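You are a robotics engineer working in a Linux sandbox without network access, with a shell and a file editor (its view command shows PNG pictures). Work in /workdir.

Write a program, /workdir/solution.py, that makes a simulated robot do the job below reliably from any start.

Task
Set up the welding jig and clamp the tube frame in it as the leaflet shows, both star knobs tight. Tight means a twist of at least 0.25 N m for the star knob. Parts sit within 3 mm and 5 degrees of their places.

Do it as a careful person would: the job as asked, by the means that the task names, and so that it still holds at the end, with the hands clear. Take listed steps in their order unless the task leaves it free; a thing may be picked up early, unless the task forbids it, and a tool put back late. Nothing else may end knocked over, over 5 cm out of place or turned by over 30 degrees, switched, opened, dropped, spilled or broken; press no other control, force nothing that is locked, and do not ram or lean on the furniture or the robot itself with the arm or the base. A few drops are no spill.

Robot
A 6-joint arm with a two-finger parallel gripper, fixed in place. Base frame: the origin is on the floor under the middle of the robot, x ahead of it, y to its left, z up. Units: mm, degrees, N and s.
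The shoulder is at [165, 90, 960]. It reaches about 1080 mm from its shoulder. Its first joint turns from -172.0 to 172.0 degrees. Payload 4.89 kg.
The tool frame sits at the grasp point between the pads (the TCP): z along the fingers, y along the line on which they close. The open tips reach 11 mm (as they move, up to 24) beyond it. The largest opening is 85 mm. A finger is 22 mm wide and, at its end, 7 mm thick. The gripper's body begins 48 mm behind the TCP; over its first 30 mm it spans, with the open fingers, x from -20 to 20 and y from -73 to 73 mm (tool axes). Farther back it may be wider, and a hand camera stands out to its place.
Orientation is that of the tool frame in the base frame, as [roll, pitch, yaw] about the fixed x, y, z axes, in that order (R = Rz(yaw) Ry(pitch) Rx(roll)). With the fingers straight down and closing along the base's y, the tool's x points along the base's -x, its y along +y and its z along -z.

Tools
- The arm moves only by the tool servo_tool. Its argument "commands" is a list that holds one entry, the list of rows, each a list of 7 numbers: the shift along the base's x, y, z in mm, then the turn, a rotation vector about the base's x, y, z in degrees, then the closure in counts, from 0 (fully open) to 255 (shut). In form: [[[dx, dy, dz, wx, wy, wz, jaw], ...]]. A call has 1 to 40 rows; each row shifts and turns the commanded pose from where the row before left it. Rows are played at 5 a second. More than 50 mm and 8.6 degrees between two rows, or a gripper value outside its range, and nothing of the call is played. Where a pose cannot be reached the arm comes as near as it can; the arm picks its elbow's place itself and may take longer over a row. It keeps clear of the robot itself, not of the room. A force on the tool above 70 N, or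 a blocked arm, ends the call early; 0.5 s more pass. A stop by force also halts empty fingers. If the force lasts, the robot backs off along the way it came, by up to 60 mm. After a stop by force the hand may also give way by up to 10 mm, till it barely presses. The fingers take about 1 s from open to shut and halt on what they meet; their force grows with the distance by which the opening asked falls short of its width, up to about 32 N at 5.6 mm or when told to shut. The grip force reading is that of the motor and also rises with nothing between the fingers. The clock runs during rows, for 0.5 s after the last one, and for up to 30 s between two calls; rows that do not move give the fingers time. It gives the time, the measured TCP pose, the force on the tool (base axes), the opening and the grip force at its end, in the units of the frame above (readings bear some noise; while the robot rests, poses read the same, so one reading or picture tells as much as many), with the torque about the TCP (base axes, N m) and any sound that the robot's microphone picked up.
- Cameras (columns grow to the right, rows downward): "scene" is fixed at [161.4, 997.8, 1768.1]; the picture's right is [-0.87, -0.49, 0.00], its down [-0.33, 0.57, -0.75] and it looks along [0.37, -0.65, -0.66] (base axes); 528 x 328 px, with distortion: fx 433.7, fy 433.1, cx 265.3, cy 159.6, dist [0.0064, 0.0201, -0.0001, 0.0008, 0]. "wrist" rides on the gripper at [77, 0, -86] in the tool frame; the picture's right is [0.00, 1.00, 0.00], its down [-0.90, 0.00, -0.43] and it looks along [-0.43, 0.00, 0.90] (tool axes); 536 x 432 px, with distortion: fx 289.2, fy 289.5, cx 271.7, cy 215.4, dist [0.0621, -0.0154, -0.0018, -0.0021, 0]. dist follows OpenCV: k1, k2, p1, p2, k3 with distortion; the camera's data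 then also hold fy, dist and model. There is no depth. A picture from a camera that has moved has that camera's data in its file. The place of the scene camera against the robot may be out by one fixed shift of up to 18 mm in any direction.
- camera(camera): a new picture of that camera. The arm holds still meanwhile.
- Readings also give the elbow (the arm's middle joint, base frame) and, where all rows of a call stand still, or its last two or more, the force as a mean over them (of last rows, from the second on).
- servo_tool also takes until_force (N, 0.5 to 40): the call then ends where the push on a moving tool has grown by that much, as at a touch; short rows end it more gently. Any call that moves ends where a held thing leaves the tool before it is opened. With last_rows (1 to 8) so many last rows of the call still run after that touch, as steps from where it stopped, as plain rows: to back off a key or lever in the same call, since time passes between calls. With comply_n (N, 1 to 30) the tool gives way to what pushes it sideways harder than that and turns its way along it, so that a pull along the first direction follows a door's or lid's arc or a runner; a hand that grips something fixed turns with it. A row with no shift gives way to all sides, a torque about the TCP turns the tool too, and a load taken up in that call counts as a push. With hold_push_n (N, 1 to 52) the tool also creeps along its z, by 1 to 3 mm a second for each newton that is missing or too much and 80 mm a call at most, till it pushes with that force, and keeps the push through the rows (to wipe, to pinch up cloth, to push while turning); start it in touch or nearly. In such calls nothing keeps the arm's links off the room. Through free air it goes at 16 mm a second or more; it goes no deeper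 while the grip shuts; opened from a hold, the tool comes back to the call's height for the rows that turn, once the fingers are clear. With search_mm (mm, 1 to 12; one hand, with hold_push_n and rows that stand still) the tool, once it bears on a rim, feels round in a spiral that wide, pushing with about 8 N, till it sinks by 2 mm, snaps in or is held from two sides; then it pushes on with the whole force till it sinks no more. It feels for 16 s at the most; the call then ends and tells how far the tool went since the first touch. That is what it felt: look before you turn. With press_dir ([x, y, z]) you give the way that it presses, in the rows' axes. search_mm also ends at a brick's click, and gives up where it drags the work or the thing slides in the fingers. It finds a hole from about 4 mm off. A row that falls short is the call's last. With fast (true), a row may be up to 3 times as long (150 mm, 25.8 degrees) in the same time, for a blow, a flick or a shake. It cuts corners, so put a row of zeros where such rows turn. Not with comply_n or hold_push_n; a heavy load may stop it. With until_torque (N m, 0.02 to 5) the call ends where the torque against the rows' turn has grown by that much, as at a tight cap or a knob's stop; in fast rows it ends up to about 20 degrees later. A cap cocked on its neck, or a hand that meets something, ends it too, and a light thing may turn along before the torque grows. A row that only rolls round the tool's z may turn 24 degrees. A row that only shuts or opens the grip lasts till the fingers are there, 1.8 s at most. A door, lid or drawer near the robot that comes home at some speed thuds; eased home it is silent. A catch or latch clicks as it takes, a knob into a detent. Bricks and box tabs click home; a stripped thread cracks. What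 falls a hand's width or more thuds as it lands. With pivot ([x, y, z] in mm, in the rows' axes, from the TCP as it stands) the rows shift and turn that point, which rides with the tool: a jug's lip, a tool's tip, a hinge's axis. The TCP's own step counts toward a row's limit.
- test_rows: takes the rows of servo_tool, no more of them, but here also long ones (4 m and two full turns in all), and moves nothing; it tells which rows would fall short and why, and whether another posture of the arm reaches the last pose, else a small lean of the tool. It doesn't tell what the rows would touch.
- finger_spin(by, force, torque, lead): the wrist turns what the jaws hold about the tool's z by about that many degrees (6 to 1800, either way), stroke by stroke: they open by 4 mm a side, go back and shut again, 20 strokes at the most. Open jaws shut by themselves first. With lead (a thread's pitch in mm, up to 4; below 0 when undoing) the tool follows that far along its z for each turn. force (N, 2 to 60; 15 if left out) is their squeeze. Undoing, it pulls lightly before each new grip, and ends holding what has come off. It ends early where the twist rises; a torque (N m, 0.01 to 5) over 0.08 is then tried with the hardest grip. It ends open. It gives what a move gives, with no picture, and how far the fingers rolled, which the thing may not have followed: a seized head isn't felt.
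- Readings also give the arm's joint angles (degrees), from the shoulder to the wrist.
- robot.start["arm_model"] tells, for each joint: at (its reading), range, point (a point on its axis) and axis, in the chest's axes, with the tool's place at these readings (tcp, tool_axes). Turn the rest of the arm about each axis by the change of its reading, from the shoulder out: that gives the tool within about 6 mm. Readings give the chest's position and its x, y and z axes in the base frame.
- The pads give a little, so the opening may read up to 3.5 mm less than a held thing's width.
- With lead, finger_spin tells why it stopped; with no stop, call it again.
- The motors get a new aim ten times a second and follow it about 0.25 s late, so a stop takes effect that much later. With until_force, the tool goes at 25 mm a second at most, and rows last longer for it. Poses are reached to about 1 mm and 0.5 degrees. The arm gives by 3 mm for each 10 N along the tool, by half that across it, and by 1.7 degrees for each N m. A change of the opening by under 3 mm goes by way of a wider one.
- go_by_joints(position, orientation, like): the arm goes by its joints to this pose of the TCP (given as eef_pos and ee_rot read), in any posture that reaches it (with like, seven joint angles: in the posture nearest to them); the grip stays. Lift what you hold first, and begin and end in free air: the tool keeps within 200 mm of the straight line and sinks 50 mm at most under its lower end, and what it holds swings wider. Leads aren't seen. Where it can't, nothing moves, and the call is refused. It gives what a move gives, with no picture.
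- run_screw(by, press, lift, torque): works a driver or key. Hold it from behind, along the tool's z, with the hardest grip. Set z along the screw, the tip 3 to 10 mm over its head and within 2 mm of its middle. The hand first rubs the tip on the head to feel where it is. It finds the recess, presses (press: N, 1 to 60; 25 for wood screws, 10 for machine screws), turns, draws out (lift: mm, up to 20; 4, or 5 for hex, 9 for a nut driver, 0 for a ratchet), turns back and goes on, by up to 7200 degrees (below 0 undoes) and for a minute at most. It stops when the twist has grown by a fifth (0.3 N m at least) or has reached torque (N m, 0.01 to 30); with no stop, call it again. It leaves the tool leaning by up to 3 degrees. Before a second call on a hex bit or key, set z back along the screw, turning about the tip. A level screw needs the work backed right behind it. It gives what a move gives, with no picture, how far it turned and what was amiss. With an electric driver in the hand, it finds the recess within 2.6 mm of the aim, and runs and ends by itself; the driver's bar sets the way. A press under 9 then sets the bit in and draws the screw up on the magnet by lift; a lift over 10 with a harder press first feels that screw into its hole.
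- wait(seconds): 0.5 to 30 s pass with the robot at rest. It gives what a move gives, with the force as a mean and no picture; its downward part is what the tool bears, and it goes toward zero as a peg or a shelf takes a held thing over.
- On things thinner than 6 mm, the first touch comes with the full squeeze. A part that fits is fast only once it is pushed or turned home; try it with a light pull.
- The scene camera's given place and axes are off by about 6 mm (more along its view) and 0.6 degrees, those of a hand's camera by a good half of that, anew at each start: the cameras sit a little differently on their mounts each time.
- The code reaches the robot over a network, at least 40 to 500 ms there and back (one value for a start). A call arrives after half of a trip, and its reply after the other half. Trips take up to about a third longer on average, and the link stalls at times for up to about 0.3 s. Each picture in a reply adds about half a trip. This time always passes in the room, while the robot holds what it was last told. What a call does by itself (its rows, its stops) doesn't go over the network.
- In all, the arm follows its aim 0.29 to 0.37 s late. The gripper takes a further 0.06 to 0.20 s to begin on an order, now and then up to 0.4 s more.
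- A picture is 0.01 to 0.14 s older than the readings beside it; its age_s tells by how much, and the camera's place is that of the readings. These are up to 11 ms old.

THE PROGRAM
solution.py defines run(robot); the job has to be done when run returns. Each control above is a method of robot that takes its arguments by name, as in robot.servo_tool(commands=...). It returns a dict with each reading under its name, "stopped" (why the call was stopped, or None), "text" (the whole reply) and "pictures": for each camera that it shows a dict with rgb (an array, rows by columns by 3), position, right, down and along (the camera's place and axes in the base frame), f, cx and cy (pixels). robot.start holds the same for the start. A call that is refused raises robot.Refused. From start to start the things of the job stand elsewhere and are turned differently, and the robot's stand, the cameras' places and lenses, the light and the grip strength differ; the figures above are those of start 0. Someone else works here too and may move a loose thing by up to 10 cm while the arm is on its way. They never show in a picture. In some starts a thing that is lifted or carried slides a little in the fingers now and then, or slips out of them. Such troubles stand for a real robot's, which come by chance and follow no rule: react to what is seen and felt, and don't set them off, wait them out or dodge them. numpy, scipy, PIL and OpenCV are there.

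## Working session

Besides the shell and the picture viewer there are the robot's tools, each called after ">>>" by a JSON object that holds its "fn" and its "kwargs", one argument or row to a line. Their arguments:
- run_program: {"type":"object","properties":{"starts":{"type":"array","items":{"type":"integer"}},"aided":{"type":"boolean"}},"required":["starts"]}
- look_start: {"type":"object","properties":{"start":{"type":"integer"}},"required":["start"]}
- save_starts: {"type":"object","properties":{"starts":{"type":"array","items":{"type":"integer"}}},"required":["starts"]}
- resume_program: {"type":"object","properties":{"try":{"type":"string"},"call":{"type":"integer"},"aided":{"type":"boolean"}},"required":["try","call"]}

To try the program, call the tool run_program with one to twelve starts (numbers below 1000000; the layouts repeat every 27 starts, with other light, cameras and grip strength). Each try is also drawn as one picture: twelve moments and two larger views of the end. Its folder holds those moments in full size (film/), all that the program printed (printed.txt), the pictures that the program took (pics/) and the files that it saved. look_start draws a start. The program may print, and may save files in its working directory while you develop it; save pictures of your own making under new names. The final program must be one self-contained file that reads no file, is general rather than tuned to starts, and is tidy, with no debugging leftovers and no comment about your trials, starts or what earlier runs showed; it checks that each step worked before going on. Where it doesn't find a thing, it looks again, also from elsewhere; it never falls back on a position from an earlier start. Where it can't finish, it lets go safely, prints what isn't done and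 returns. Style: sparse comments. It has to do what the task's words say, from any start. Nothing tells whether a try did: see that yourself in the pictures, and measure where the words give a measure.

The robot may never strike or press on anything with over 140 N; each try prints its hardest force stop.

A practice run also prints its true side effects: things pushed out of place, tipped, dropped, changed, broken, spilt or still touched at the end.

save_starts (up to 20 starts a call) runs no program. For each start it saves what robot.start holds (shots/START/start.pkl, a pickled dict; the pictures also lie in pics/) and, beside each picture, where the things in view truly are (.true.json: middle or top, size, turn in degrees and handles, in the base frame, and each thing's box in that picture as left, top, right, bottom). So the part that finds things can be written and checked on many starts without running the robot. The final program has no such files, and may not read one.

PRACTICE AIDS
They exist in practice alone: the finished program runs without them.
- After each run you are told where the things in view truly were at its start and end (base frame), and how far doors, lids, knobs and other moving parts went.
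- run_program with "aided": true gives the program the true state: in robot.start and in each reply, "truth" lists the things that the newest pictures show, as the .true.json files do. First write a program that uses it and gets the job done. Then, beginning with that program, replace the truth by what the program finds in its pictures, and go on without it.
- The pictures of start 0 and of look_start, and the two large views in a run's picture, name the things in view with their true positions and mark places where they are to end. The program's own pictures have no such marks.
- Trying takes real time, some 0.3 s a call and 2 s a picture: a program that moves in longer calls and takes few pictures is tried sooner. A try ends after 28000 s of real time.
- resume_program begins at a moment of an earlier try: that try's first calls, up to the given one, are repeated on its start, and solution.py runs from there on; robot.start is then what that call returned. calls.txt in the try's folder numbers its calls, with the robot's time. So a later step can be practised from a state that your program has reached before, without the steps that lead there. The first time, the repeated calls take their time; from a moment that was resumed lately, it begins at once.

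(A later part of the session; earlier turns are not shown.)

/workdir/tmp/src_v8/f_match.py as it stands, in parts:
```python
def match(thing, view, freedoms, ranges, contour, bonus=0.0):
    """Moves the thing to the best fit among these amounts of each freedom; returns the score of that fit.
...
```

```bash
cd /workdir && awk '$1>=330 && $1<=420' runs/023_start145/log.txt | cut -c1-260
```

```text
330 servo n4 d[0.0, 0.0, 30.0] j155  -> t661 [751.8, -174.9, 834.1] [180.0, 0.0, 179.8] F[-0.4, 0.4, 0.2] M[0.01, -0.01, -0.02] o33.7 
331 servo n2 d[0.0, 0.0, 45.0] j155  -> t662 [752.3, -174.0, 878.5] [180.0, 0.0, 179.8] F[0.2, 0.2, -0.6] M[-0.01, -0.02, -0.02] o33.7 
331 > measure short tube@[750.5, -175.7, 785.0]
332 servo n5 d[-45.2, -0.7, 108.2] j1  -> t665 [705.1, -172.9, 986.6] [180.0, 0.0, 179.8] F[0.2, -0.2, 0.2] M[-0.01, 0.03, 0.01] o85.3 
333 cam
333 < jig_offset [-0.29, 0.17, 0.0]
333 < seat_on_jig 0.81
333 < measure True
333 > errors short tube@[751.1, -175.6, 785.0]
333 < errors [0.67, 0.45]
333 > advance
333 > true_up long tube@[824.1, -50.9, 785.0] 1.80
333 > measure long tube@[824.1, -50.9, 785.0]
334 servo n14 d[119.8, 168.7, 0.2] j1  -> t669 [826.6, -5.1, 988.9] [-179.5, 0.1, 89.6] F[0.7, 0.4, 0.5] M[-0.01, 0.01, -0.01] o85.3 
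335 cam
335 < jig_offset [0.07, 0.21, 0.0]
335 < seat_on_jig 0.92
335 < measure True
335 > errors long tube@[824.3, -51.5, 785.0]
335 < errors [1.35, 0.07]
335 > advance
335 > true_up long tube@[676.9, -49.7, 785.0] 1.80
335 > measure long tube@[676.9, -49.7, 785.0]
336 servo n6 d[-148.1, 1.1, -0.9] j1  -> t672 [678.4, -7.0, 983.1] [179.9, 0.1, 90.0] F[0.2, -0.6, -0.3] M[-0.05, 0.03, -0.02] o85.3 
337 wait n0 d[0.0, 0.0, 0.0] j0 seconds=1.0 -> t673 [678.5, -6.9, 983.0] [180.0, 0.1, 90.0] F[0.2, 0.0, -0.2] M[-0.01, 0.01, -0.03] o85.3 
338 cam
338 < jig_offset [0.03, 0.35, 0.0]
338 < seat_on_jig 0.93
338 < measure True
338 > errors long tube@[676.3, -50.0, 785.0]
338 < errors [1.22, 0.20]
338 > advance
338 > true_up short tube@[750.1, 74.8, 785.0] 1.80
338 > measure short tube@[750.1, 74.8, 785.0]
339 servo n14 d[28.0, 81.0, 2.0] j1  -> t677 [706.6, 74.9, 989.2] [-179.8, -0.1, 180.0] F[-0.4, -0.1, 0.6] M[-0.05, 0.02, 0.02] o85.3 
340 cam
340 < jig_offset [0.08, 0.05, 0.0]
340 < seat_on_jig 0.85
340 < measure True
340 > errors short tube@[749.8, 74.7, 785.0]
340 < errors [0.70, 0.35]
340 > advance
340 > mount locating pin [0.0, 100.0, -20.0]
340 > choose locating pin [750.3, 49.3, 752.5]
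340 < choose locating pin@[690.4, -249.6, 773.5]q0.78
340 > take locating pin@[690.4, -249.6, 773.5]q0.78 [750.3, 49.3, 752.5]
340 > inspect locating pin@[690.4, -249.6, 773.5]q0.78 [686.9, -247.6, 886.5]
341 servo n10 d[-18.4, -322.2, -99.6] j1  -> t681 [688.5, -245.4, 888.2] [-180.0, 0.1, 149.9] F[-0.1, 0.6, 0.3] M[-0.01, 0.02, -0.01] o85.3 
342 cam
342 < observe []
342 > grip locating pin@[690.0, -249.8, 773.5]q0.78 plan(c1.7 t0,0 w11 o25,19)
343 servo n3 d[-0.6, -1.0, 0.2] j177  -> t683 [688.5, -246.0, 889.4] [-180.0, 0.1, 150.0] F[-0.6, -0.4, 0.3] M[0.0, 0.02, -0.02] o25.8 
344 servo n16 d[-0.4, -0.6, -75.4] j177 until_force=6 -> t687 [685.9, -246.9, 815.0] [-180.0, 0.1, 150.0] F[1.0, 0.5, 0.3] M[0.03, 0.02, -0.01] o25.8 
345 servo n2 d[1.8, -0.3, -1.4] j177  -> t688 [688.4, -246.5, 814.0] [-180.0, 0.1, 150.0] F[0.1, 0.1, 0.6] M[0.0, 0.03, -0.02] o25.8 
346 servo n2 d[-0.7, -0.7, -0.4] j177  -> t690 [687.9, -247.5, 814.1] [180.0, -0.4, 150.0] F[-0.6, -0.6, 0.3] M[-0.03, 0.02, -0.04] o25.8 
347 servo n2 d[-0.2, 0.3, -0.5] j177  -> t691 [688.0, -247.5, 814.2] [180.0, 0.1, 150.0] F[-0.2, 0.0, 0.3] M[-0.03, 0.0, 0.0] o25.8 
348 servo n2 d[0.0, 0.0, 0.0] j253  -> t692 [687.9, -247.4, 814.2] [180.0, 0.1, 150.0] F[0.1, 0.0, -0.9] M[0.02, 0.0, 0.01] o11.7 
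348 < grip True
348 < take plan(c1.7 t0,0 w11 o25,19)
348 > insert plan(c1.7 t0,0 w11 o25,19)
349 servo n27 d[63.5, 293.4, 53.4] j253  -> t699 [752.0, 45.1, 865.8] [180.0, 0.2, -89.8] F[0.9, 0.3, -0.9] M[-0.02, -0.01, 0.01] o11.7 
349 > aim_load plan(c1.7 t0,0 w11 o25,19)
350 cam
350 < seat_in_fingers [-4.1, 0.0, 71.6]
350 < jig_offset [-0.1, -0.12, 0.0]
350 < aim_load [750.2, 45.0, 824.2]
350 > lower [750.2, 45.0, 824.2] 24 12
351 servo n2 d[-0.4, 0.1, -16.5] j253 until_force=8 -> t701 [751.2, 45.5, 850.1] [180.0, 0.2, -89.7] F[0.1, -0.9, -1.0] M[0.03, -0.05, 0.03] o11.7 
352 servo n2 d[0.2, 0.1, 0.1] j253  -> t702 [751.2, 45.6, 850.0] [179.7, -0.2, -90.2] F[-0.4, -0.2, -1.0] M[-0.03, 0.02, 0.0] o11.7 
353 servo n2 d[0.2, 0.0, 0.2] j253  -> t703 [751.3, 45.5, 850.6] [-179.6, -0.1, -90.2] F[0.0, 0.9, -0.9] M[-0.03, -0.01, 0.03] o11.7 
354 servo n2 d[0.1, 0.1, -0.4] j253  -> t705 [751.3, 45.5, 850.4] [179.9, 0.2, -89.7] F[-0.1, 0.7, -1.4] M[-0.04, 0.01, 0.0] o11.7 
355 servo n2 d[0.1, 0.1, -0.2] j253  -> t706 [751.6, 46.4, 850.0] [180.0, 0.2, -89.7] F[-0.2, 0.9, -0.4] M[0.02, 0.01, -0.01] o11.7 
356 servo n15 d[-0.2, -0.8, -35.8] j253 until_force=8 -> t708 [753.0, 46.1, 846.0] [179.8, -0.1, -90.1] F[-0.6, 0.1, 0.2] M[0.01, -0.02, 0.02] o11.7 stopped in row 5: the force on the tool changed by as much as was asked; the commanded pose now lies on the row
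356 < lower 19.79
356 > feel_in [750.2, 45.0, 824.2]
357 servo n3 d[0.0, 0.0, 0.0] j253 hold_push_n=10 search_mm=4 press_dir=[0, 0, -1] -> t725 [753.4, 44.5, 841.6] [179.6, -0.2, -90.1] F[-2.3, -0.7, 3.7] M[-0.06, 0.11, 0.01] o11.7  "time: 725.1\neef_pos: [753.4, 44.5, 841.6]\nee_rot: [179.6, -0.2, -90.1]\nforce
358 servo n11 d[0.0, 0.0, -27.4] j253 until_force=8 -> t727 [752.8, 44.9, 841.3] [179.8, 0.0, -90.1] F[0.1, -0.1, -0.5] M[0.03, -0.04, -0.01] o11.7 stopped in row 4: the force on the tool changed by as much as was asked; the commanded pose now lies on the row'
358 < feel_in 15.09
359 servo n6 d[-1.4, 0.7, 26.9] j253  -> t729 [751.3, 46.5, 867.3] [179.8, -0.1, -90.1] F[-0.4, -0.7, -0.6] M[0.03, 0.04, 0.02] o11.7 
360 servo n7 d[0.1, -0.2, -0.2] j253  -> t731 [750.7, 44.8, 867.7] [-179.5, 0.0, -90.1] F[0.2, 0.2, -1.1] M[0.01, 0.01, -0.03] o11.7 
360 > aim_load plan(c1.7 t0,0 w11 o25,19)
361 cam
361 < seat_in_fingers [-4.0, 0.0, 71.6]
361 < jig_offset [0.09, -0.03, 0.0]
361 < aim_load [750.4, 45.3, 824.2]
361 > lower [750.4, 45.3, 824.2] 24 12
362 servo n2 d[0.5, 0.5, -17.4] j253 until_force=8 -> t733 [751.8, 45.0, 851.1] [-179.6, 0.0, -89.6] F[1.0, 0.9, -0.4] M[0.04, 0.01, -0.01] o11.7 
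363 servo n2 d[-0.2, 0.9, -0.9] j253  -> t734 [752.2, 45.3, 849.3] [179.7, -0.1, -90.1] F[-1.1, 1.0, -1.4] M[-0.01, 0.01, 0.02] o11.7 
364 servo n2 d[-0.6, 0.6, 0.9] j253  -> t735 [751.7, 47.8, 850.8] [179.7, -0.1, -90.1] F[-1.0, -0.7, -1.0] M[0.05, 0.03, 0.0] o11.7 
365 servo n2 d[-0.1, -1.9, -0.6] j253  -> t737 [751.9, 45.9, 849.1] [-179.6, 0.1, -90.1] F[-0.1, 0.0, -1.6] M[-0.01, 0.03, 0.01] o11.7 
366 servo n2 d[-0.3, -0.0, 1.1] j253  -> t738 [751.4, 45.2, 850.8] [179.9, 0.3, -89.6] F[-0.1, -0.1, -0.8] M[0.0, -0.01, 0.02] o11.7 
367 servo n15 d[0.2, 0.7, -36.6] j253 until_force=8 -> t740 [752.1, 45.3, 841.0] [179.9, 0.3, -89.7] F[0.9, 1.4, 0.5] M[0.01, -0.02, -0.03] o11.7 stopped in row 8: the force on the tool changed by as much as was asked; the commanded pose now lies on the row's 
367 < lower 14.79
367 > feel_in [750.4, 45.3, 824.2]
368 servo n3 d[0.0, 0.0, 0.0] j253 hold_push_n=10 search_mm=4 press_dir=[0, 0, -1] -> t758 [748.4, 47.3, 837.9] [-179.9, -0.2, -89.6] F[-0.4, 1.0, 9.4] M[0.02, 0.05, 0.01] o12.0  "time: 757.7\neef_pos: [748.4, 47.3, 837.9]\nee_rot: [-179.9, -0.2, -89.6]\nforce
369 servo n10 d[0.0, 0.0, -23.7] j253 until_force=8 -> t760 [748.7, 48.9, 821.3] [-179.5, 0.4, -90.1] F[1.0, 1.5, 1.6] M[0.06, -0.05, 0.01] o12.0 stopped in row 10: the force on the tool changed by as much as was asked; the commanded pose now lies on the row's
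369 < feel_in -4.91
369 < insert [750.4, 45.3, 824.2]
369 > enter locating pin@[750.3, 49.3, 785.5] [0.0, 100.0, -20.0]
370 servo n2 d[0.0, 0.0, 0.0] j195  -> t762 [747.7, 46.9, 820.5] [179.8, 0.2, -90.1] F[-0.2, 0.0, 0.0] M[0.0, -0.01, 0.04] o20.2 
371 servo n3 d[-0.3, -0.2, 30.0] j195  -> t763 [747.5, 48.9, 851.4] [179.8, 0.2, -90.1] F[-0.3, -0.5, 0.3] M[-0.02, -0.01, -0.03] o20.2 
372 servo n2 d[-0.1, -0.2, 45.0] j195  -> t765 [745.6, 48.2, 895.0] [179.8, 0.2, -90.1] F[0.1, -0.3, 0.3] M[0.03, -0.01, 0.01] o20.2 
372 > advance
372 > true_up locating pin@[750.3, 49.3, 785.5] 1.60
372 > measure locating pin@[750.3, 49.3, 785.5]
373 servo n13 d[4.8, 1.5, 6.9] j1  -> t769 [752.4, 47.5, 902.1] [179.9, -0.1, -175.9] F[0.7, -0.8, -0.4] M[0.03, 0.01, 0.02] o85.2 
374 cam
374 < jig_offset [0.13, -0.04, 0.0]
374 < seat_on_jig 0.52
375 servo n15 d[-0.5, 1.2, 0.2] j1  -> t774 [751.8, 49.3, 902.9] [179.8, -0.1, -76.0] F[-0.1, 0.6, 0.0] M[-0.01, 0.03, -0.04] o85.2 
376 cam
376 < jig_offset [0.09, 0.11, 0.0]
376 < seat_on_jig 0.58
376 < measure True
376 > errors locating pin@[750.3, 49.3, 781.6]
376 < errors [0.00, 0.00]
376 > advance
376 > mount locating pin [0.0, -100.0, -20.0]
376 > choose locating pin [750.5, -150.7, 752.5]
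376 < choose locating pin@[624.9, -552.6, 773.5]q1.00
376 > take locating pin@[624.9, -552.6, 773.5]q1.00 [750.5, -150.7, 752.5]
376 > inspect locating pin@[624.9, -552.6, 773.5]q1.00 [622.9, -549.1, 886.5]
377 servo n24 d[-127.6, -598.1, -14.2] j1  -> t780 [626.6, -548.5, 887.6] [179.9, -0.2, 120.2] F[0.4, -0.5, 0.5] M[0.0, -0.03, -0.03] o85.2 
378 cam
378 < observe []
378 > grip locating pin@[625.0, -552.7, 773.5]q1.00 plan(c1.4 t0,0 w11 o25,19)
379 servo n3 d[-1.2, -0.2, 0.5] j177  -> t782 [624.2, -548.8, 889.3] [-180.0, -0.1, 119.7] F[0.9, -0.5, -0.8] M[0.01, 0.0, 0.0] o25.5 
380 servo n16 d[-0.0, 0.1, -75.4] j177 until_force=6 -> t786 [622.8, -550.3, 814.5] [-180.0, -0.1, 119.7] F[0.3, -0.3, -1.0] M[0.01, 0.02, -0.01] o25.5 
381 servo n2 d[1.4, 1.6, -0.9] j177  -> t787 [624.0, -548.8, 813.5] [180.0, -0.1, 120.2] F[-0.1, -0.2, -0.7] M[-0.01, -0.01, -0.01] o25.5 
382 servo n2 d[0.0, 0.0, 0.0] j253  -> t789 [623.8, -548.8, 813.6] [179.8, 0.3, 120.2] F[0.3, -0.2, 0.0] M[-0.02, 0.0, 0.0] o11.4 
382 < grip True
382 < take plan(c1.4 t0,0 w11 o25,19)
382 > insert plan(c1.4 t0,0 w11 o25,19)
383 servo n35 d[127.6, 402.7, 54.1] j253  -> t796 [751.9, -145.1, 866.7] [-179.9, 0.3, 90.0] F[-1.0, -0.3, -0.2] M[-0.01, 0.03, -0.01] o11.4 
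383 > aim_load plan(c1.4 t0,0 w11 o25,19)
384 cam
384 < seat_in_fingers [-4.9, 0.0, 71.0]
384 < jig_offset [-0.26, -0.0, 0.0]
384 < aim_load [750.2, -145.8, 823.6]
384 > lower [750.2, -145.8, 823.6] 24 12
385 servo n2 d[-0.4, 0.4, -17.5] j253 until_force=8 -> t799 [752.8, -145.4, 848.3] [-179.9, 0.3, 90.0] F[-0.4, -0.1, -1.1] M[-0.01, 0.01, 0.02] o11.4 
386 servo n2 d[-1.4, 0.2, 1.3] j253  -> t800 [749.9, -146.1, 850.4] [179.8, -0.2, 90.0] F[0.2, 0.0, -1.6] M[-0.01, -0.01, -0.02] o11.4 
387 servo n2 d[1.5, 0.9, -0.8] j253  -> t801 [751.7, -144.8, 849.8] [179.8, -0.2, 90.0] F[-0.1, -0.3, -0.9] M[0.0, 0.04, 0.0] o11.4 
388 servo n2 d[-0.3, -0.4, -0.2] j253  -> t802 [751.8, -144.9, 849.4] [-179.9, 0.3, 90.0] F[0.4, 0.0, -0.8] M[0.01, -0.03, 0.01] o11.4 
389 servo n2 d[-0.4, -0.3, 0.2] j253  -> t804 [750.7, -145.3, 849.8] [-179.9, 0.3, 90.0] F[-0.5, 0.3, -0.4] M[-0.02, 0.0, -0.01] o11.4 
390 servo n15 d[0.7, 0.1, -36.2] j253 until_force=8 -> t806 [751.4, -144.5, 845.7] [-179.9, 0.3, 90.0] F[-0.1, -0.6, 1.1] M[0.0, 0.01, 0.03] o11.4 stopped in row 5: the force on the tool changed by as much as was asked; the commanded pose now lies on the row's
390 < lower 20.08
390 > feel_in [750.2, -145.8, 823.6]
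391 servo n3 d[0.0, 0.0, 0.0] j253 hold_push_n=10 search_mm=4 press_dir=[0, 0, -1] -> t823 [751.6, -146.1, 842.3] [179.8, -0.2, 90.5] F[1.4, 0.4, 5.9] M[0.01, -0.07, 0.0] o11.9  "time: 822.9\neef_pos: [751.6, -146.1, 842.3]\nee_rot: [179.8, -0.2, 90.5]\nforce:
392 servo n12 d[0.0, 0.0, -28.7] j253 until_force=8 -> t825 [750.5, -146.7, 831.0] [-179.9, -0.1, 90.1] F[0.0, 0.1, -0.7] M[0.03, -0.02, -0.02] o11.7 stopped in row 9: the force on the tool changed by as much as was asked; the commanded pose now lies on the ro
392 < feel_in 5.38
393 servo n8 d[0.9, 1.5, 36.6] j253  -> t828 [750.6, -144.6, 868.5] [-179.8, -0.1, 90.1] F[-0.4, 0.0, -1.4] M[-0.03, 0.01, -0.06] o11.7 
394 servo n7 d[0.6, -1.2, -0.5] j253  -> t830 [753.0, -145.9, 867.7] [-179.9, -0.1, 90.1] F[0.2, 0.6, 0.1] M[0.01, 0.01, 0.0] o11.7 
394 > aim_load plan(c1.4 t0,0 w11 o25,19)
395 cam
395 < seat_in_fingers [-5.2, 0.0, 71.0]
395 < jig_offset [-0.01, -0.08, 0.0]
395 < aim_load [750.4, -145.6, 823.6]
395 > lower [750.4, -145.6, 823.6] 24 12
396 servo n2 d[-0.7, 1.0, -18.0] j253 until_force=8 -> t832 [752.1, -145.3, 849.7] [-179.9, -0.1, 90.1] F[-0.7, -0.7, 0.0] M[0.0, 0.02, 0.02] o11.7 
397 servo n2 d[-0.5, 0.3, -0.1] j253  -> t833 [752.0, -145.2, 850.1] [-179.9, -0.1, 90.1] F[0.4, 0.8, -1.1] M[0.01, -0.04, -0.02] o11.7 
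398 servo n2 d[-0.4, 0.2, -0.5] j253  -> t835 [751.1, -144.8, 849.2] [179.7, 0.2, 90.1] F[0.1, 0.1, -1.8] M[-0.02, 0.0, 0.0] o11.7 
399 servo n2 d[0.5, -0.2, 0.4] j253  -> t836 [750.9, -145.5, 849.4] [-179.8, 0.3, 89.7] F[0.4, -0.3, -1.0] M[0.03, -0.04, 0.02] o11.7 
400 servo n2 d[0.7, 0.5, 0.2] j253  -> t837 [751.5, -144.9, 849.3] [179.9, -0.1, 90.2] F[0.4, -0.5, -0.6] M[0.01, -0.02, 0.03] o11.7 
401 servo n15 d[0.1, -0.1, -35.7] j253 until_force=8 -> t840 [751.1, -144.1, 829.3] [179.8, -0.1, 90.2] F[-0.1, 0.0, 0.1] M[0.03, -0.03, 0.0] o11.7 stopped in row 12: the force on the tool changed by as much as was asked; the commanded pose now lies on the row
401 < lower 3.68
401 > feel_in [750.4, -145.6, 823.6]
402 servo n3 d[0.0, 0.0, 0.0] j253 hold_push_n=10 search_mm=4 press_dir=[0, 0, -1] -> t858 [754.2, -144.6, 827.7] [179.8, -0.1, 90.3] F[1.8, 1.9, 6.9] M[0.05, -0.1, 0.02] o11.7  "time: 857.8\neef_pos: [754.2, -144.6, 827.7]\nee_rot: [179.8, -0.1, 90.3]\nforce:
403 servo n6 d[0.0, 0.0, -14.1] j253 until_force=8 -> t860 [753.6, -144.8, 823.8] [-179.9, 0.0, 90.2] F[-0.1, 0.3, 0.2] M[0.03, 0.0, 0.0] o11.7 stopped in row 5: the force on the tool changed by as much as was asked; the commanded pose now lies on the row's li
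403 < feel_in -1.82
403 < insert [750.4, -145.6, 823.6]
403 > enter locating pin@[750.5, -150.7, 785.5] [0.0, -100.0, -20.0]
404 servo n2 d[0.0, 0.0, 0.0] j195  -> t861 [752.9, -144.1, 824.4] [-179.9, 0.0, 90.3] F[-0.5, 0.4, -0.9] M[-0.02, -0.02, 0.02] o20.0 
405 servo n4 d[0.1, 0.0, 30.0] j195  -> t863 [754.0, -145.6, 853.1] [-179.9, 0.0, 90.3] F[0.3, 0.5, 0.9] M[-0.02, 0.03, -0.01] o20.0 
406 servo n2 d[0.1, 0.0, 45.0] j195  -> t864 [751.3, -145.3, 899.1] [180.0, 0.0, 90.3] F[0.1, -0.1, -0.2] M[0.0, 0.0, 0.0] o20.0 
406 > advance
406 > true_up locating pin@[750.5, -150.7, 785.5] 1.60
406 > measure locating pin@[750.5, -150.7, 785.5]
407 servo n12 d[-1.0, -4.9, 3.8] j1  -> t868 [752.0, -150.0, 903.3] [-180.0, 0.0, 167.6] F[-0.2, 0.6, -0.5] M[0.01, -0.02, 0.01] o84.8 
408 cam
408 < jig_offset [-0.32, 0.03, 0.0]
408 < seat_on_jig 0.62
408 < measure True
408 > errors locating pin@[750.5, -150.7, 782.8]
408 < errors [0.00, 0.00]
408 > advance
408 > mount hinge barrel [0.0, 100.0, 4.0]
408 > choose hinge barrel [750.3, 49.3, 776.5]
408 < choose hinge barrel@[926.3, -226.9, 751.5]q1.00
408 > take hinge barrel@[926.3, -226.9, 751.5]q1.00 [750.3, 49.3, 776.5]
408 > inspect hinge barrel@[926.3, -226.9, 751.5]q1.00 [922.9, -224.9, 847.5]
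409 servo n7 d[172.2, -74.2, -53.4] j1  -> t871 [924.0, -223.5, 848.5] [-179.9, 0.1, 149.9] F[0.1, -0.2, -0.1] M[0.01, -0.01, -0.05] o84.8 
410 cam
410 < observe []
410 > grip hinge barrel@[926.3, -227.4, 751.5]q1.00 plan(c1.7 t0,0 w23 o37,31)
411 servo n3 d[-0.1, -1.0, 0.5] j143  -> t873 [924.2, -224.9, 848.5] [-179.9, 0.2, 150.0] F[0.2, 0.0, 0.7] M[-0.03, 0.0, 0.03] o37.4 
412 servo n15 d[-0.1, 0.0, -74.5] j143 until_force=6 -> t877 [924.7, -224.8, 775.4] [-179.9, 0.2, 150.0] F[0.8, -0.2, 1.0] M[-0.01, -0.01, -0.02] o37.4 
413 servo n2 d[0.0, 0.0, 0.0] j253  -> t879 [925.0, -224.8, 775.9] [-179.9, -0.1, 150.0] F[0.0, 0.0, 0.4] M[0.0, 0.04, 0.01] o23.1 
413 < grip True
413 < take plan(c1.7 t0,0 w23 o37,31)
413 > insert plan(c1.7 t0,0 w23 o37,31)
414 servo n24 d[-173.2, 270.7, 97.2] j253  -> t884 [749.7, 47.0, 872.4] [-180.0, -0.4, -90.0] F[0.4, 0.5, -0.4] M[0.03, -0.02, -0.01] o23.1 
414 > aim_load plan(c1.7 t0,0 w23 o37,31)
415 cam
415 < seat_in_fingers [-3.6, -0.0, 33.3]
415 < jig_offset [-0.06, 0.0, 0.0]
415 < aim_load [750.3, 45.7, 809.9]
415 > lower [750.3, 45.7, 809.9] 44 12
416 servo n2 d[0.8, -0.2, -16.6] j253 until_force=8 -> t886 [751.3, 46.1, 855.0] [-180.0, -0.4, -90.1] F[-0.2, 0.5, -0.1] M[0.0, 0.0, -0.05] o23.1 
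417 servo n2 d[0.1, 0.1, 0.9] j253  -> t888 [750.5, 45.1, 855.9] [179.9, 0.3, -90.1] F[0.0, 0.5, -0.9] M[-0.01, -0.02, 0.0] o23.1 
418 servo n2 d[0.9, 1.1, -0.0] j253  -> t889 [751.8, 45.7, 856.2] [-179.9, 0.1, -89.7] F[0.6, 0.2, -0.7] M[-0.01, -0.01, -0.01] o23.1 
419 servo n2 d[-0.4, 0.5, -0.3] j253  -> t890 [750.8, 46.6, 856.3] [-179.9, 0.1, -89.7] F[-0.1, -0.5, 0.0] M[-0.01, -0.01, 0.04] o23.1 
420 servo n2 d[0.6, -0.4, -0.4] j253  -> t892 [751.5, 46.1, 856.1] [179.8, -0.3, -90.2] F[1.1, 0.7, -0.3] M[0.02, -0.01, 0.02] o23.1 
```

```bash
cd /workdir && cat > t66.py <<'E'
import sys,glob,re,collections,numpy as np
S=collections.defaultdict(list); F=collections.defaultdict(list); N=collections.Counter(); O=collections.defaultdict(list)
for run in sys.argv[1:]:
  for d in sorted(glob.glob(f'runs/{run}_start*')):
    kind='';seq=None;mk=''
    try: L=open(d+'/log.txt').read().split('\n')
    except: continue
    for l in L:
        n,_,r=l.strip().partition(' ')
        if r.startswith('> mount'): kind=r[8:].split(' [')[0]
        if r.startswith('> insert'): seq=[]
        if seq is not None:
            if r.startswith('< lower'): seq.append(f'L{float(r[8:]):.1f}')
            if r.startswith('< feel_in'): seq.append(f'F{float(r[10:]):.1f}')
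            if r.startswith('< seat_in_fingers') and not seq: O[kind].append(eval(r[18:])[0])
            if r.startswith(('< insert','! insert')):
                N[kind]+=1
                if len(seq)>1: F[kind].append(d.split('start')[1]+':'+n+' '+' '.join(seq))
                elif seq: S['L '+kind].append(float(seq[0][1:]))
                seq=None
        if r.startswith('> measure'): mk=r[10:].split('@')[0]
        if r.startswith('< seat_on_jig'): S[mk].append(float(r[14:]))
for k in N:
    print(k,N[k],len(F[k]),'off',np.percentile(O[k],[5,50,95]) if O[k] else '');
    for x in F[k]: print('    ',x)
for k,v in S.items(): print(k,len(v),np.percentile(v,[0,1,2,5,10,50,95,100]).round(2))
E
python t66.py 018 019 020 021 022 023
```

```text
stop pin 370 51 off [-1.58  0.1   9.44]
     2:76 L17.7 F-2.0
     2:115 L17.4 F-2.0
     3:71 L17.5 F-2.1
     3:134 L18.5 F-1.8
     4:151 L16.8 F-4.1
     6:138 L18.4 F-2.0
     6:160 L18.4 F-1.9
     7:107 L17.6 F-2.0
     8:210 L17.2 F-2.2
     101:153 L15.7 F-6.2
     102:208 L20.5 F0.6
     104:89 L20.1 F-0.2
     104:154 L18.2 F-2.3
     108:65 L4.4 F4.3 L5.0 F4.2 L-4.0
     109:63 L3.0 F3.3
     109:86 L17.4 F-1.8
     111:135 L18.3 F-1.8
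     113:61 L17.4 F-1.9
     114:51 L21.2 F0.4
     115:80 L17.5 F-2.3
     117:112 L17.9 F-1.9
     117:225 L17.4 F-1.9
     118:112 L17.2 F-2.1
     123:120 L18.7 F-1.8
     123:163 L21.5 F0.4
     124:131 L17.5 F-1.7
     126:65 L17.4 F-2.4
     126:162 L17.4 F-1.9
     127:99 L17.5 F-3.0
     127:164 L19.8 F-1.0
     128:136 L16.2 F-5.8
     133:133 L18.1 F-1.9
     134:137 L16.7 F-2.9
     134:178 L17.7 F-3.5
     135:96 L17.4 F-1.9
     136:110 L16.6 F-1.9
     136:131 L17.4 F-1.9
     136:185 L17.2 F-2.0
     137:58 L17.1 F-1.9
     137:138 L18.6 F-2.2
     137:158 L18.3 F-1.8
     138:98 L20.2 F0.8
     139:59 L19.8 F-2.1
     139:79 L19.8 F-2.1
     139:99 L20.1 F-1.9
     139:120 L20.1 F-2.2
     139:142 L19.9 F-2.0
     139:162 L18.2 F-4.0
     141:88 L17.3 F-1.9
     142:81 L17.4 F-1.7
     146:70 L17.5 F-1.9
long tube 132 0 off 
short tube 128 5 off 
     145:935 L20.6 L17.3
     145:1229 L24.9 L25.0 L24.8 L25.1
     145:1291 L25.2 L25.2 L25.0 L25.0
     145:1355 L24.8 L24.9 L24.9 L24.6
     145:1417 L25.0 L24.9 L24.8 L24.9
locating pin 120 8 off [-4.6   -3.35  24.455]
     4:342 L18.2 F-2.0
     7:428 L17.7 F-4.4
     107:332 L17.5 F-2.0
     109:354 L17.9 F-1.3
     103:477 L17.5 F-8.6
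     132:287 L17.7 F-1.7
     145:369 L19.8 F15.1 L14.8 F-4.9
     145:403 L20.1 F5.4 L3.7 F-1.8
hinge barrel 121 5 off [-5.1  -3.9   5.74]
     109:422 L20.3 F-0.9
     123:529 L41.8 F0.3
     129:575 L19.3 F-2.0
     145:434 L18.5 F7.5 L6.9 F-4.7
     145:459 L19.0 F1.5
bridge clamp 115 46 off [-0.965  0.1    3.59 ]
     11:742 L14.6 F0.2
     2:687 L14.4 F-0.1
     3:442 L14.4 F-0.0
     5:605 L14.1 F-0.3
     9:474 L14.7 F0.1
     9:493 L14.3 F-0.0
     101:420 L30.0 F-0.1
     102:515 L14.4 F-0.1
     105:523 L14.4 F-2.2
     106:445 L14.2 F-0.1
     106:469 L14.6 F-0.0
     108:374 L14.3 F-0.2
     109:488 L14.3 F-0.1
     110:409 L14.3 F-0.1
     111:392 L14.4 F-0.1
     103:582 L14.5 F-0.1
     103:606 L14.6 F0.1
     107:484 L14.5 F-0.1
     107:506 L14.5 F-0.2
     112:373 L14.2 F-0.4
     113:481 L16.5 F2.0
     113:507 L14.6 F-0.0
     115:454 L14.4 F0.1
     116:507 L14.2 F-0.2
     117:542 L14.7 F0.2
     120:410 L14.2 F-0.4
     120:458 L14.4 F0.0
     121:452 L14.5 F0.0
     121:478 L14.5 F0.1
     123:629 L14.4 F-0.3
     125:463 L14.3 F-0.2
     125:490 L14.3 F-0.1
     126:412 L14.5 F0.2
     127:540 L14.5 F-0.0
     128:409 L14.5 F-0.0
     129:610 L14.4 F-0.3
     129:716 L14.5 F-0.2
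     130:429 L14.5 F-1.5
     136:485 L14.6 F0.1
     136:504 L16.1 F1.6
     137:449 L14.6 F-0.1
     138:582 L14.3 F-0.2
     140:493 L14.2 F-0.2
     142:483 L14.3 F0.1
     143:411 L14.5 F-0.1
     146:374 L14.5 F0.2
washer 116 0 off [-0.1   0.95  8.73]
star knob 93 0 off [-0.2    0.7    1.655]
stop pin 354 [0.66 0.67 0.67 0.68 0.69 0.75 0.78 0.78]
L stop pin 301 [-3.8 -2.3 -2.3 -2.2 -2.2 -2.  -1.6  1. ]
L long tube 124 [-0.4  -0.28 -0.2  -0.2  -0.1   0.1   1.85  3.5 ]
long tube 951 [0.28 0.4  0.75 0.81 0.81 0.92 0.95 0.95]
L short tube 117 [-0.3  -0.3  -0.3  -0.2  -0.2   0.    3.44 13.8 ]
short tube 840 [0.39 0.55 0.61 0.81 0.83 0.88 0.92 0.92]
locating pin 120 [0.21 0.24 0.36 0.57 0.79 0.83 0.85 0.85]
L locating pin 103 [-2.4  -2.4  -2.3  -2.2  -2.2  -2.   -1.03  1.7 ]
L hinge barrel 104 [-2.7  -1.4  -1.4  -1.38 -1.3  -1.   -0.72  1.9 ]
hinge barrel 110 [0.57 0.62 0.65 0.75 0.76 0.79 0.81 0.83]
L bridge clamp 61 [-0.3 -0.3 -0.3 -0.3 -0.1  0.   0.3  1.7]
bridge clamp 411 [0.6  0.76 0.76 0.77 0.78 0.91 0.94 0.94]
L washer 107 [-0.7  -0.59 -0.4  -0.4  -0.3  -0.1   0.75  1.4 ]
washer 109 [0.77 0.78 0.78 0.79 0.81 0.83 0.85 0.86]
L star knob 89 [ 3.5   6.23  6.68  6.8   6.98  7.2   7.72 10.1 ]
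star knob 111 [0.46 0.49 0.55 0.82 0.82 0.83 0.83 0.83]
```

```bash
cd /workdir && cat > t67.py <<'E'
import sys,glob,re,collections,numpy as np
for run in sys.argv[1:]:
  for d in sorted(glob.glob(f'runs/{run}_start*')):
    try: L=open(d+'/log.txt').read().split('\n')
    except: continue
    out=[];prev=None;E=[]
    for l in L:
        n,_,r=l.strip().partition(' ')
        if r.startswith('> measure'): mk=r[10:].split('@')[0]
        if r.startswith('< seat_on_jig') and 'tube' not in mk and float(r[14:])<(0.66 if 'stop' in mk else .74): out.append(f'{n}{mk[:3]}{r[14:]}')
        m=re.match(r'servo n(\d+) d(\[.*?\]) j\d+ (.*?)-> t\d+ (\[.*?\])',r)
        if m:
            p=np.array(eval(m[4]))
            if prev is not None and m[1]=='2' and 0.05<np.abs(eval(m[2])).max()<3 and 'stopped' not in r: E.append((p-prev-eval(m[2]))[:2])
            prev=p
    print(d[5:],'noise %.2f'%(np.median(np.abs(E))*1.48 if E else 0),out[:12])
E
python t67.py 018 019 020 021 022 023; python summ.py 019 103;python summ.py 020 103
```

```text
018_start0 noise 0.59 []
018_start1 noise 0.00 []
018_start10 noise 0.44 []
018_start11 noise 0.59 []
018_start2 noise 0.44 []
018_start3 noise 0.44 []
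018_start4 noise 0.44 []
018_start5 noise 0.59 []
018_start6 noise 0.59 []
018_start7 noise 0.44 []
018_start8 noise 0.59 []
018_start9 noise 0.44 []
019_start100 noise 0.59 []
019_start101 noise 0.44 []
019_start102 noise 0.44 []
019_start103 noise 0.00 []
019_start104 noise 0.44 []
019_start105 noise 0.44 []
019_start106 noise 0.44 []
019_start107 noise 0.59 []
019_start108 noise 0.44 []
019_start109 noise 0.44 []
019_start110 noise 0.44 []
019_start111 noise 0.44 []
020_start103 noise 0.44 []
020_start107 noise 0.59 []
021_start112 noise 0.44 []
021_start113 noise 0.59 []
021_start114 noise 0.59 []
021_start115 noise 0.44 []
021_start116 noise 0.52 []
021_start117 noise 0.44 []
021_start118 noise 0.44 ['529sta0.49', '531sta0.53']
021_start119 noise 0.44 []
021_start120 noise 0.44 []
021_start121 noise 0.59 []
021_start122 noise 0.44 []
021_start123 noise 0.59 []
022_start124 noise 0.44 []
022_start125 noise 0.59 []
022_start126 noise 0.44 []
022_start127 noise 0.52 ['644sta0.46', '646sta0.61']
022_start128 noise 0.44 []
022_start129 noise 0.59 ['346loc0.48', '348loc0.57', '639bri0.60']
022_start130 noise 0.44 []
022_start131 noise 0.44 []
022_start132 noise 0.30 []
022_start133 noise 0.44 []
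022_start134 noise 0.59 []
022_start135 noise 0.59 []
023_start136 noise 0.44 []
023_start137 noise 0.44 []
023_start138 noise 0.59 []
023_start139 noise 0.44 []
023_start140 noise 0.44 []
023_start141 noise 0.44 []
023_start142 noise 0.59 []
023_start143 noise 0.44 []
023_start144 noise 0.67 []
023_start145 noise 0.59 ['374loc0.52', '376loc0.58', '408loc0.62', '439hin0.62', '464hin0.57', '551hin0.63', '656loc0.28', '658loc0.57', '709loc0.21', '711loc0.23']
023_start146 noise 0.44 []
023_start147 noise 0.00 []
019_start103  

020_start103 found 20 119sto-2 142shift stop pin 162+stop pin@[693,269,752]ax[0.86,-0,0]q0.99 162shift stop pin 183+stop pin@[678,281,766]q1.00 n n 275forget long tube 275!long tube is not at its place 275recount 277reclaim long tube [-75.0, 0.0, 0.0] 283+long tube@[342,403,784]q0.71 289+long tube@[340,402,784]~q0.81 289shift long tube 314+long tube@[225,621,752]q0.98 n n n n n 475loc18>-9 n 580bri14>-0 604bri15>0 END [0.1, 0.8, 0.5, 1.3, 0.1, 0.5] 
```

```bash
cd /workdir && cat t54.py; python t54.py 022_start129:346 022_start129:348 023_start145:374 023_start145:376 023_start145:408 023_start145:439; awk '$1>=318 && $1<=350' runs/022_start129/log.txt | grep -v servo | cut -c1-150
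```

```text
from dev import *
import sys
ims=[]
for a in sys.argv[1:]:
    d,n=a.split(':'); n,v,B,h,st,stack=at(d,int(n))
    im=cv2.resize(bgr(v),None,fx=1.45,fy=1.45,interpolation=cv2.INTER_CUBIC)
    ims.append(label(im[:,130:650].copy(),a))
while len(ims)%3: ims.append(ims[0]*0)
cv2.imwrite('tmp/a.png',np.vstack([np.hstack(ims[i:i+3]) for i in range(0,len(ims),3)]))
318 cam
318 < jig_offset [-0.08, 0.29, 0.0]
318 < seat_on_jig 0.86
318 < measure True
318 > errors short tube@[513.7, -335.6, 784.5]
318 < errors [0.46, 0.18]
318 > advance
318 > true_up long tube@[654.6, -299.7, 784.5] 1.80
318 > measure long tube@[654.6, -299.7, 784.5]
320 cam
320 < jig_offset [-0.16, -0.02, 0.0]
320 < seat_on_jig 0.88
320 < measure True
320 > errors long tube@[654.6, -299.7, 784.5]
320 < errors [0.65, 0.08]
320 > advance
320 > true_up long tube@[548.7, -193.9, 784.5] 1.80
320 > measure long tube@[548.7, -193.9, 784.5]
322 cam
322 < jig_offset [-0.04, -0.12, 0.0]
322 < seat_on_jig 0.94
322 < measure True
322 > errors long tube@[548.6, -193.8, 784.5]
322 < errors [0.50, 0.18]
322 > advance
322 > true_up short tube@[690.1, -158.4, 784.5] 1.80
322 > measure short tube@[690.1, -158.4, 784.5]
324 cam
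324 < jig_offset [-0.29, 0.23, 0.0]
324 < seat_on_jig 0.85
324 < measure True
324 > errors short tube@[690.2, -158.3, 784.5]
324 < errors [0.59, 0.33]
324 > advance
324 > mount locating pin [0.0, 100.0, -20.0]
324 > choose locating pin [672.3, -176.6, 752.0]
324 < choose locating pin@[513.4, -475.8, 773.0]q0.91
324 > take locating pin@[513.4, -475.8, 773.0]q0.91 [672.3, -176.6, 752.0]
324 > inspect locating pin@[513.4, -475.8, 773.0]q0.91 [511.4, -472.3, 886.0]
326 wait n0 d[0.0, 0.0, 0.0] j0 seconds=1.0 -> t646 [509.6, -474.7, 886.5] [179.9, 0.2, 119.9] F[0.5, -0.3, 0.0] M[-0.02, 0.01, 0.0] o84.8 
327 cam
327 < observe []
327 > grip locating pin@[512.9, -476.6, 773.0]q0.91 plan(c1.4 t0,0 w11 o25,19)
332 < grip True
332 < take plan(c1.4 t0,0 w11 o25,19)
332 > insert plan(c1.4 t0,0 w11 o25,19)
333 ! insert the arm stopped on its way: stopped in row 26: the held thing left the tool; the commanded pose is now the measured one
333 ! mount the arm stopped on its way: stopped in row 26: the held thing left the tool; the commanded pose is now the measured one
333 ! advance the arm stopped on its way: stopped in row 26: the held thing left the tool; the commanded pose is now the measured one
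333 > recover
333 > empty_hand
335 wait n0 d[0.0, 0.0, 0.0] j0 seconds=2.0 -> t667 [667.4, -178.2, 907.0] [179.9, -0.5, -135.2] F[0.7, -0.1, -0.4] M[0.03, -0.02, 0.01] o18.2 
335 > recount
335 > doubt_frame
335 > measure long tube@[654.6, -299.7, 784.5]
337 cam
337 < jig_offset [-0.02, -0.18, 0.0]
337 < seat_on_jig 0.88
337 < measure True
337 > measure long tube@[548.6, -193.8, 784.5]
339 wait n0 d[0.0, 0.0, 0.0] j0 seconds=1.0 -> t674 [513.5, -225.5, 983.0] [-180.0, -0.2, -134.8] F[0.2, 0.1, 0.2] M[-0.02, -0.01, -0.01] o84.8 
340 cam
340 < jig_offset [-0.06, -0.11, 0.0]
340 < seat_on_jig 0.95
340 < measure True
340 > measure short tube@[690.2, -158.3, 784.5]
342 cam
342 < jig_offset [-0.04, -0.08, 0.0]
342 < seat_on_jig 0.85
342 < measure True
342 > measure short tube@[513.7, -335.6, 784.5]
344 cam
344 < jig_offset [-0.03, 0.02, 0.0]
344 < seat_on_jig 0.87
344 < measure True
344 > reclaim locating pin [0.0, 100.0, -20.0]
344 > measure locating pin@[672.3, -176.6, 785.0]
346 cam
346 < jig_offset [0.08, 0.1, 0.0]
346 < seat_on_jig 0.48
348 cam
348 < jig_offset [-0.33, 0.09, 0.0]
348 < seat_on_jig 0.57
348 < measure True
348 > grip locating pin@[672.3, -176.6, 791.6] plan(c0.5 t0,0 w11 o25,19)
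```

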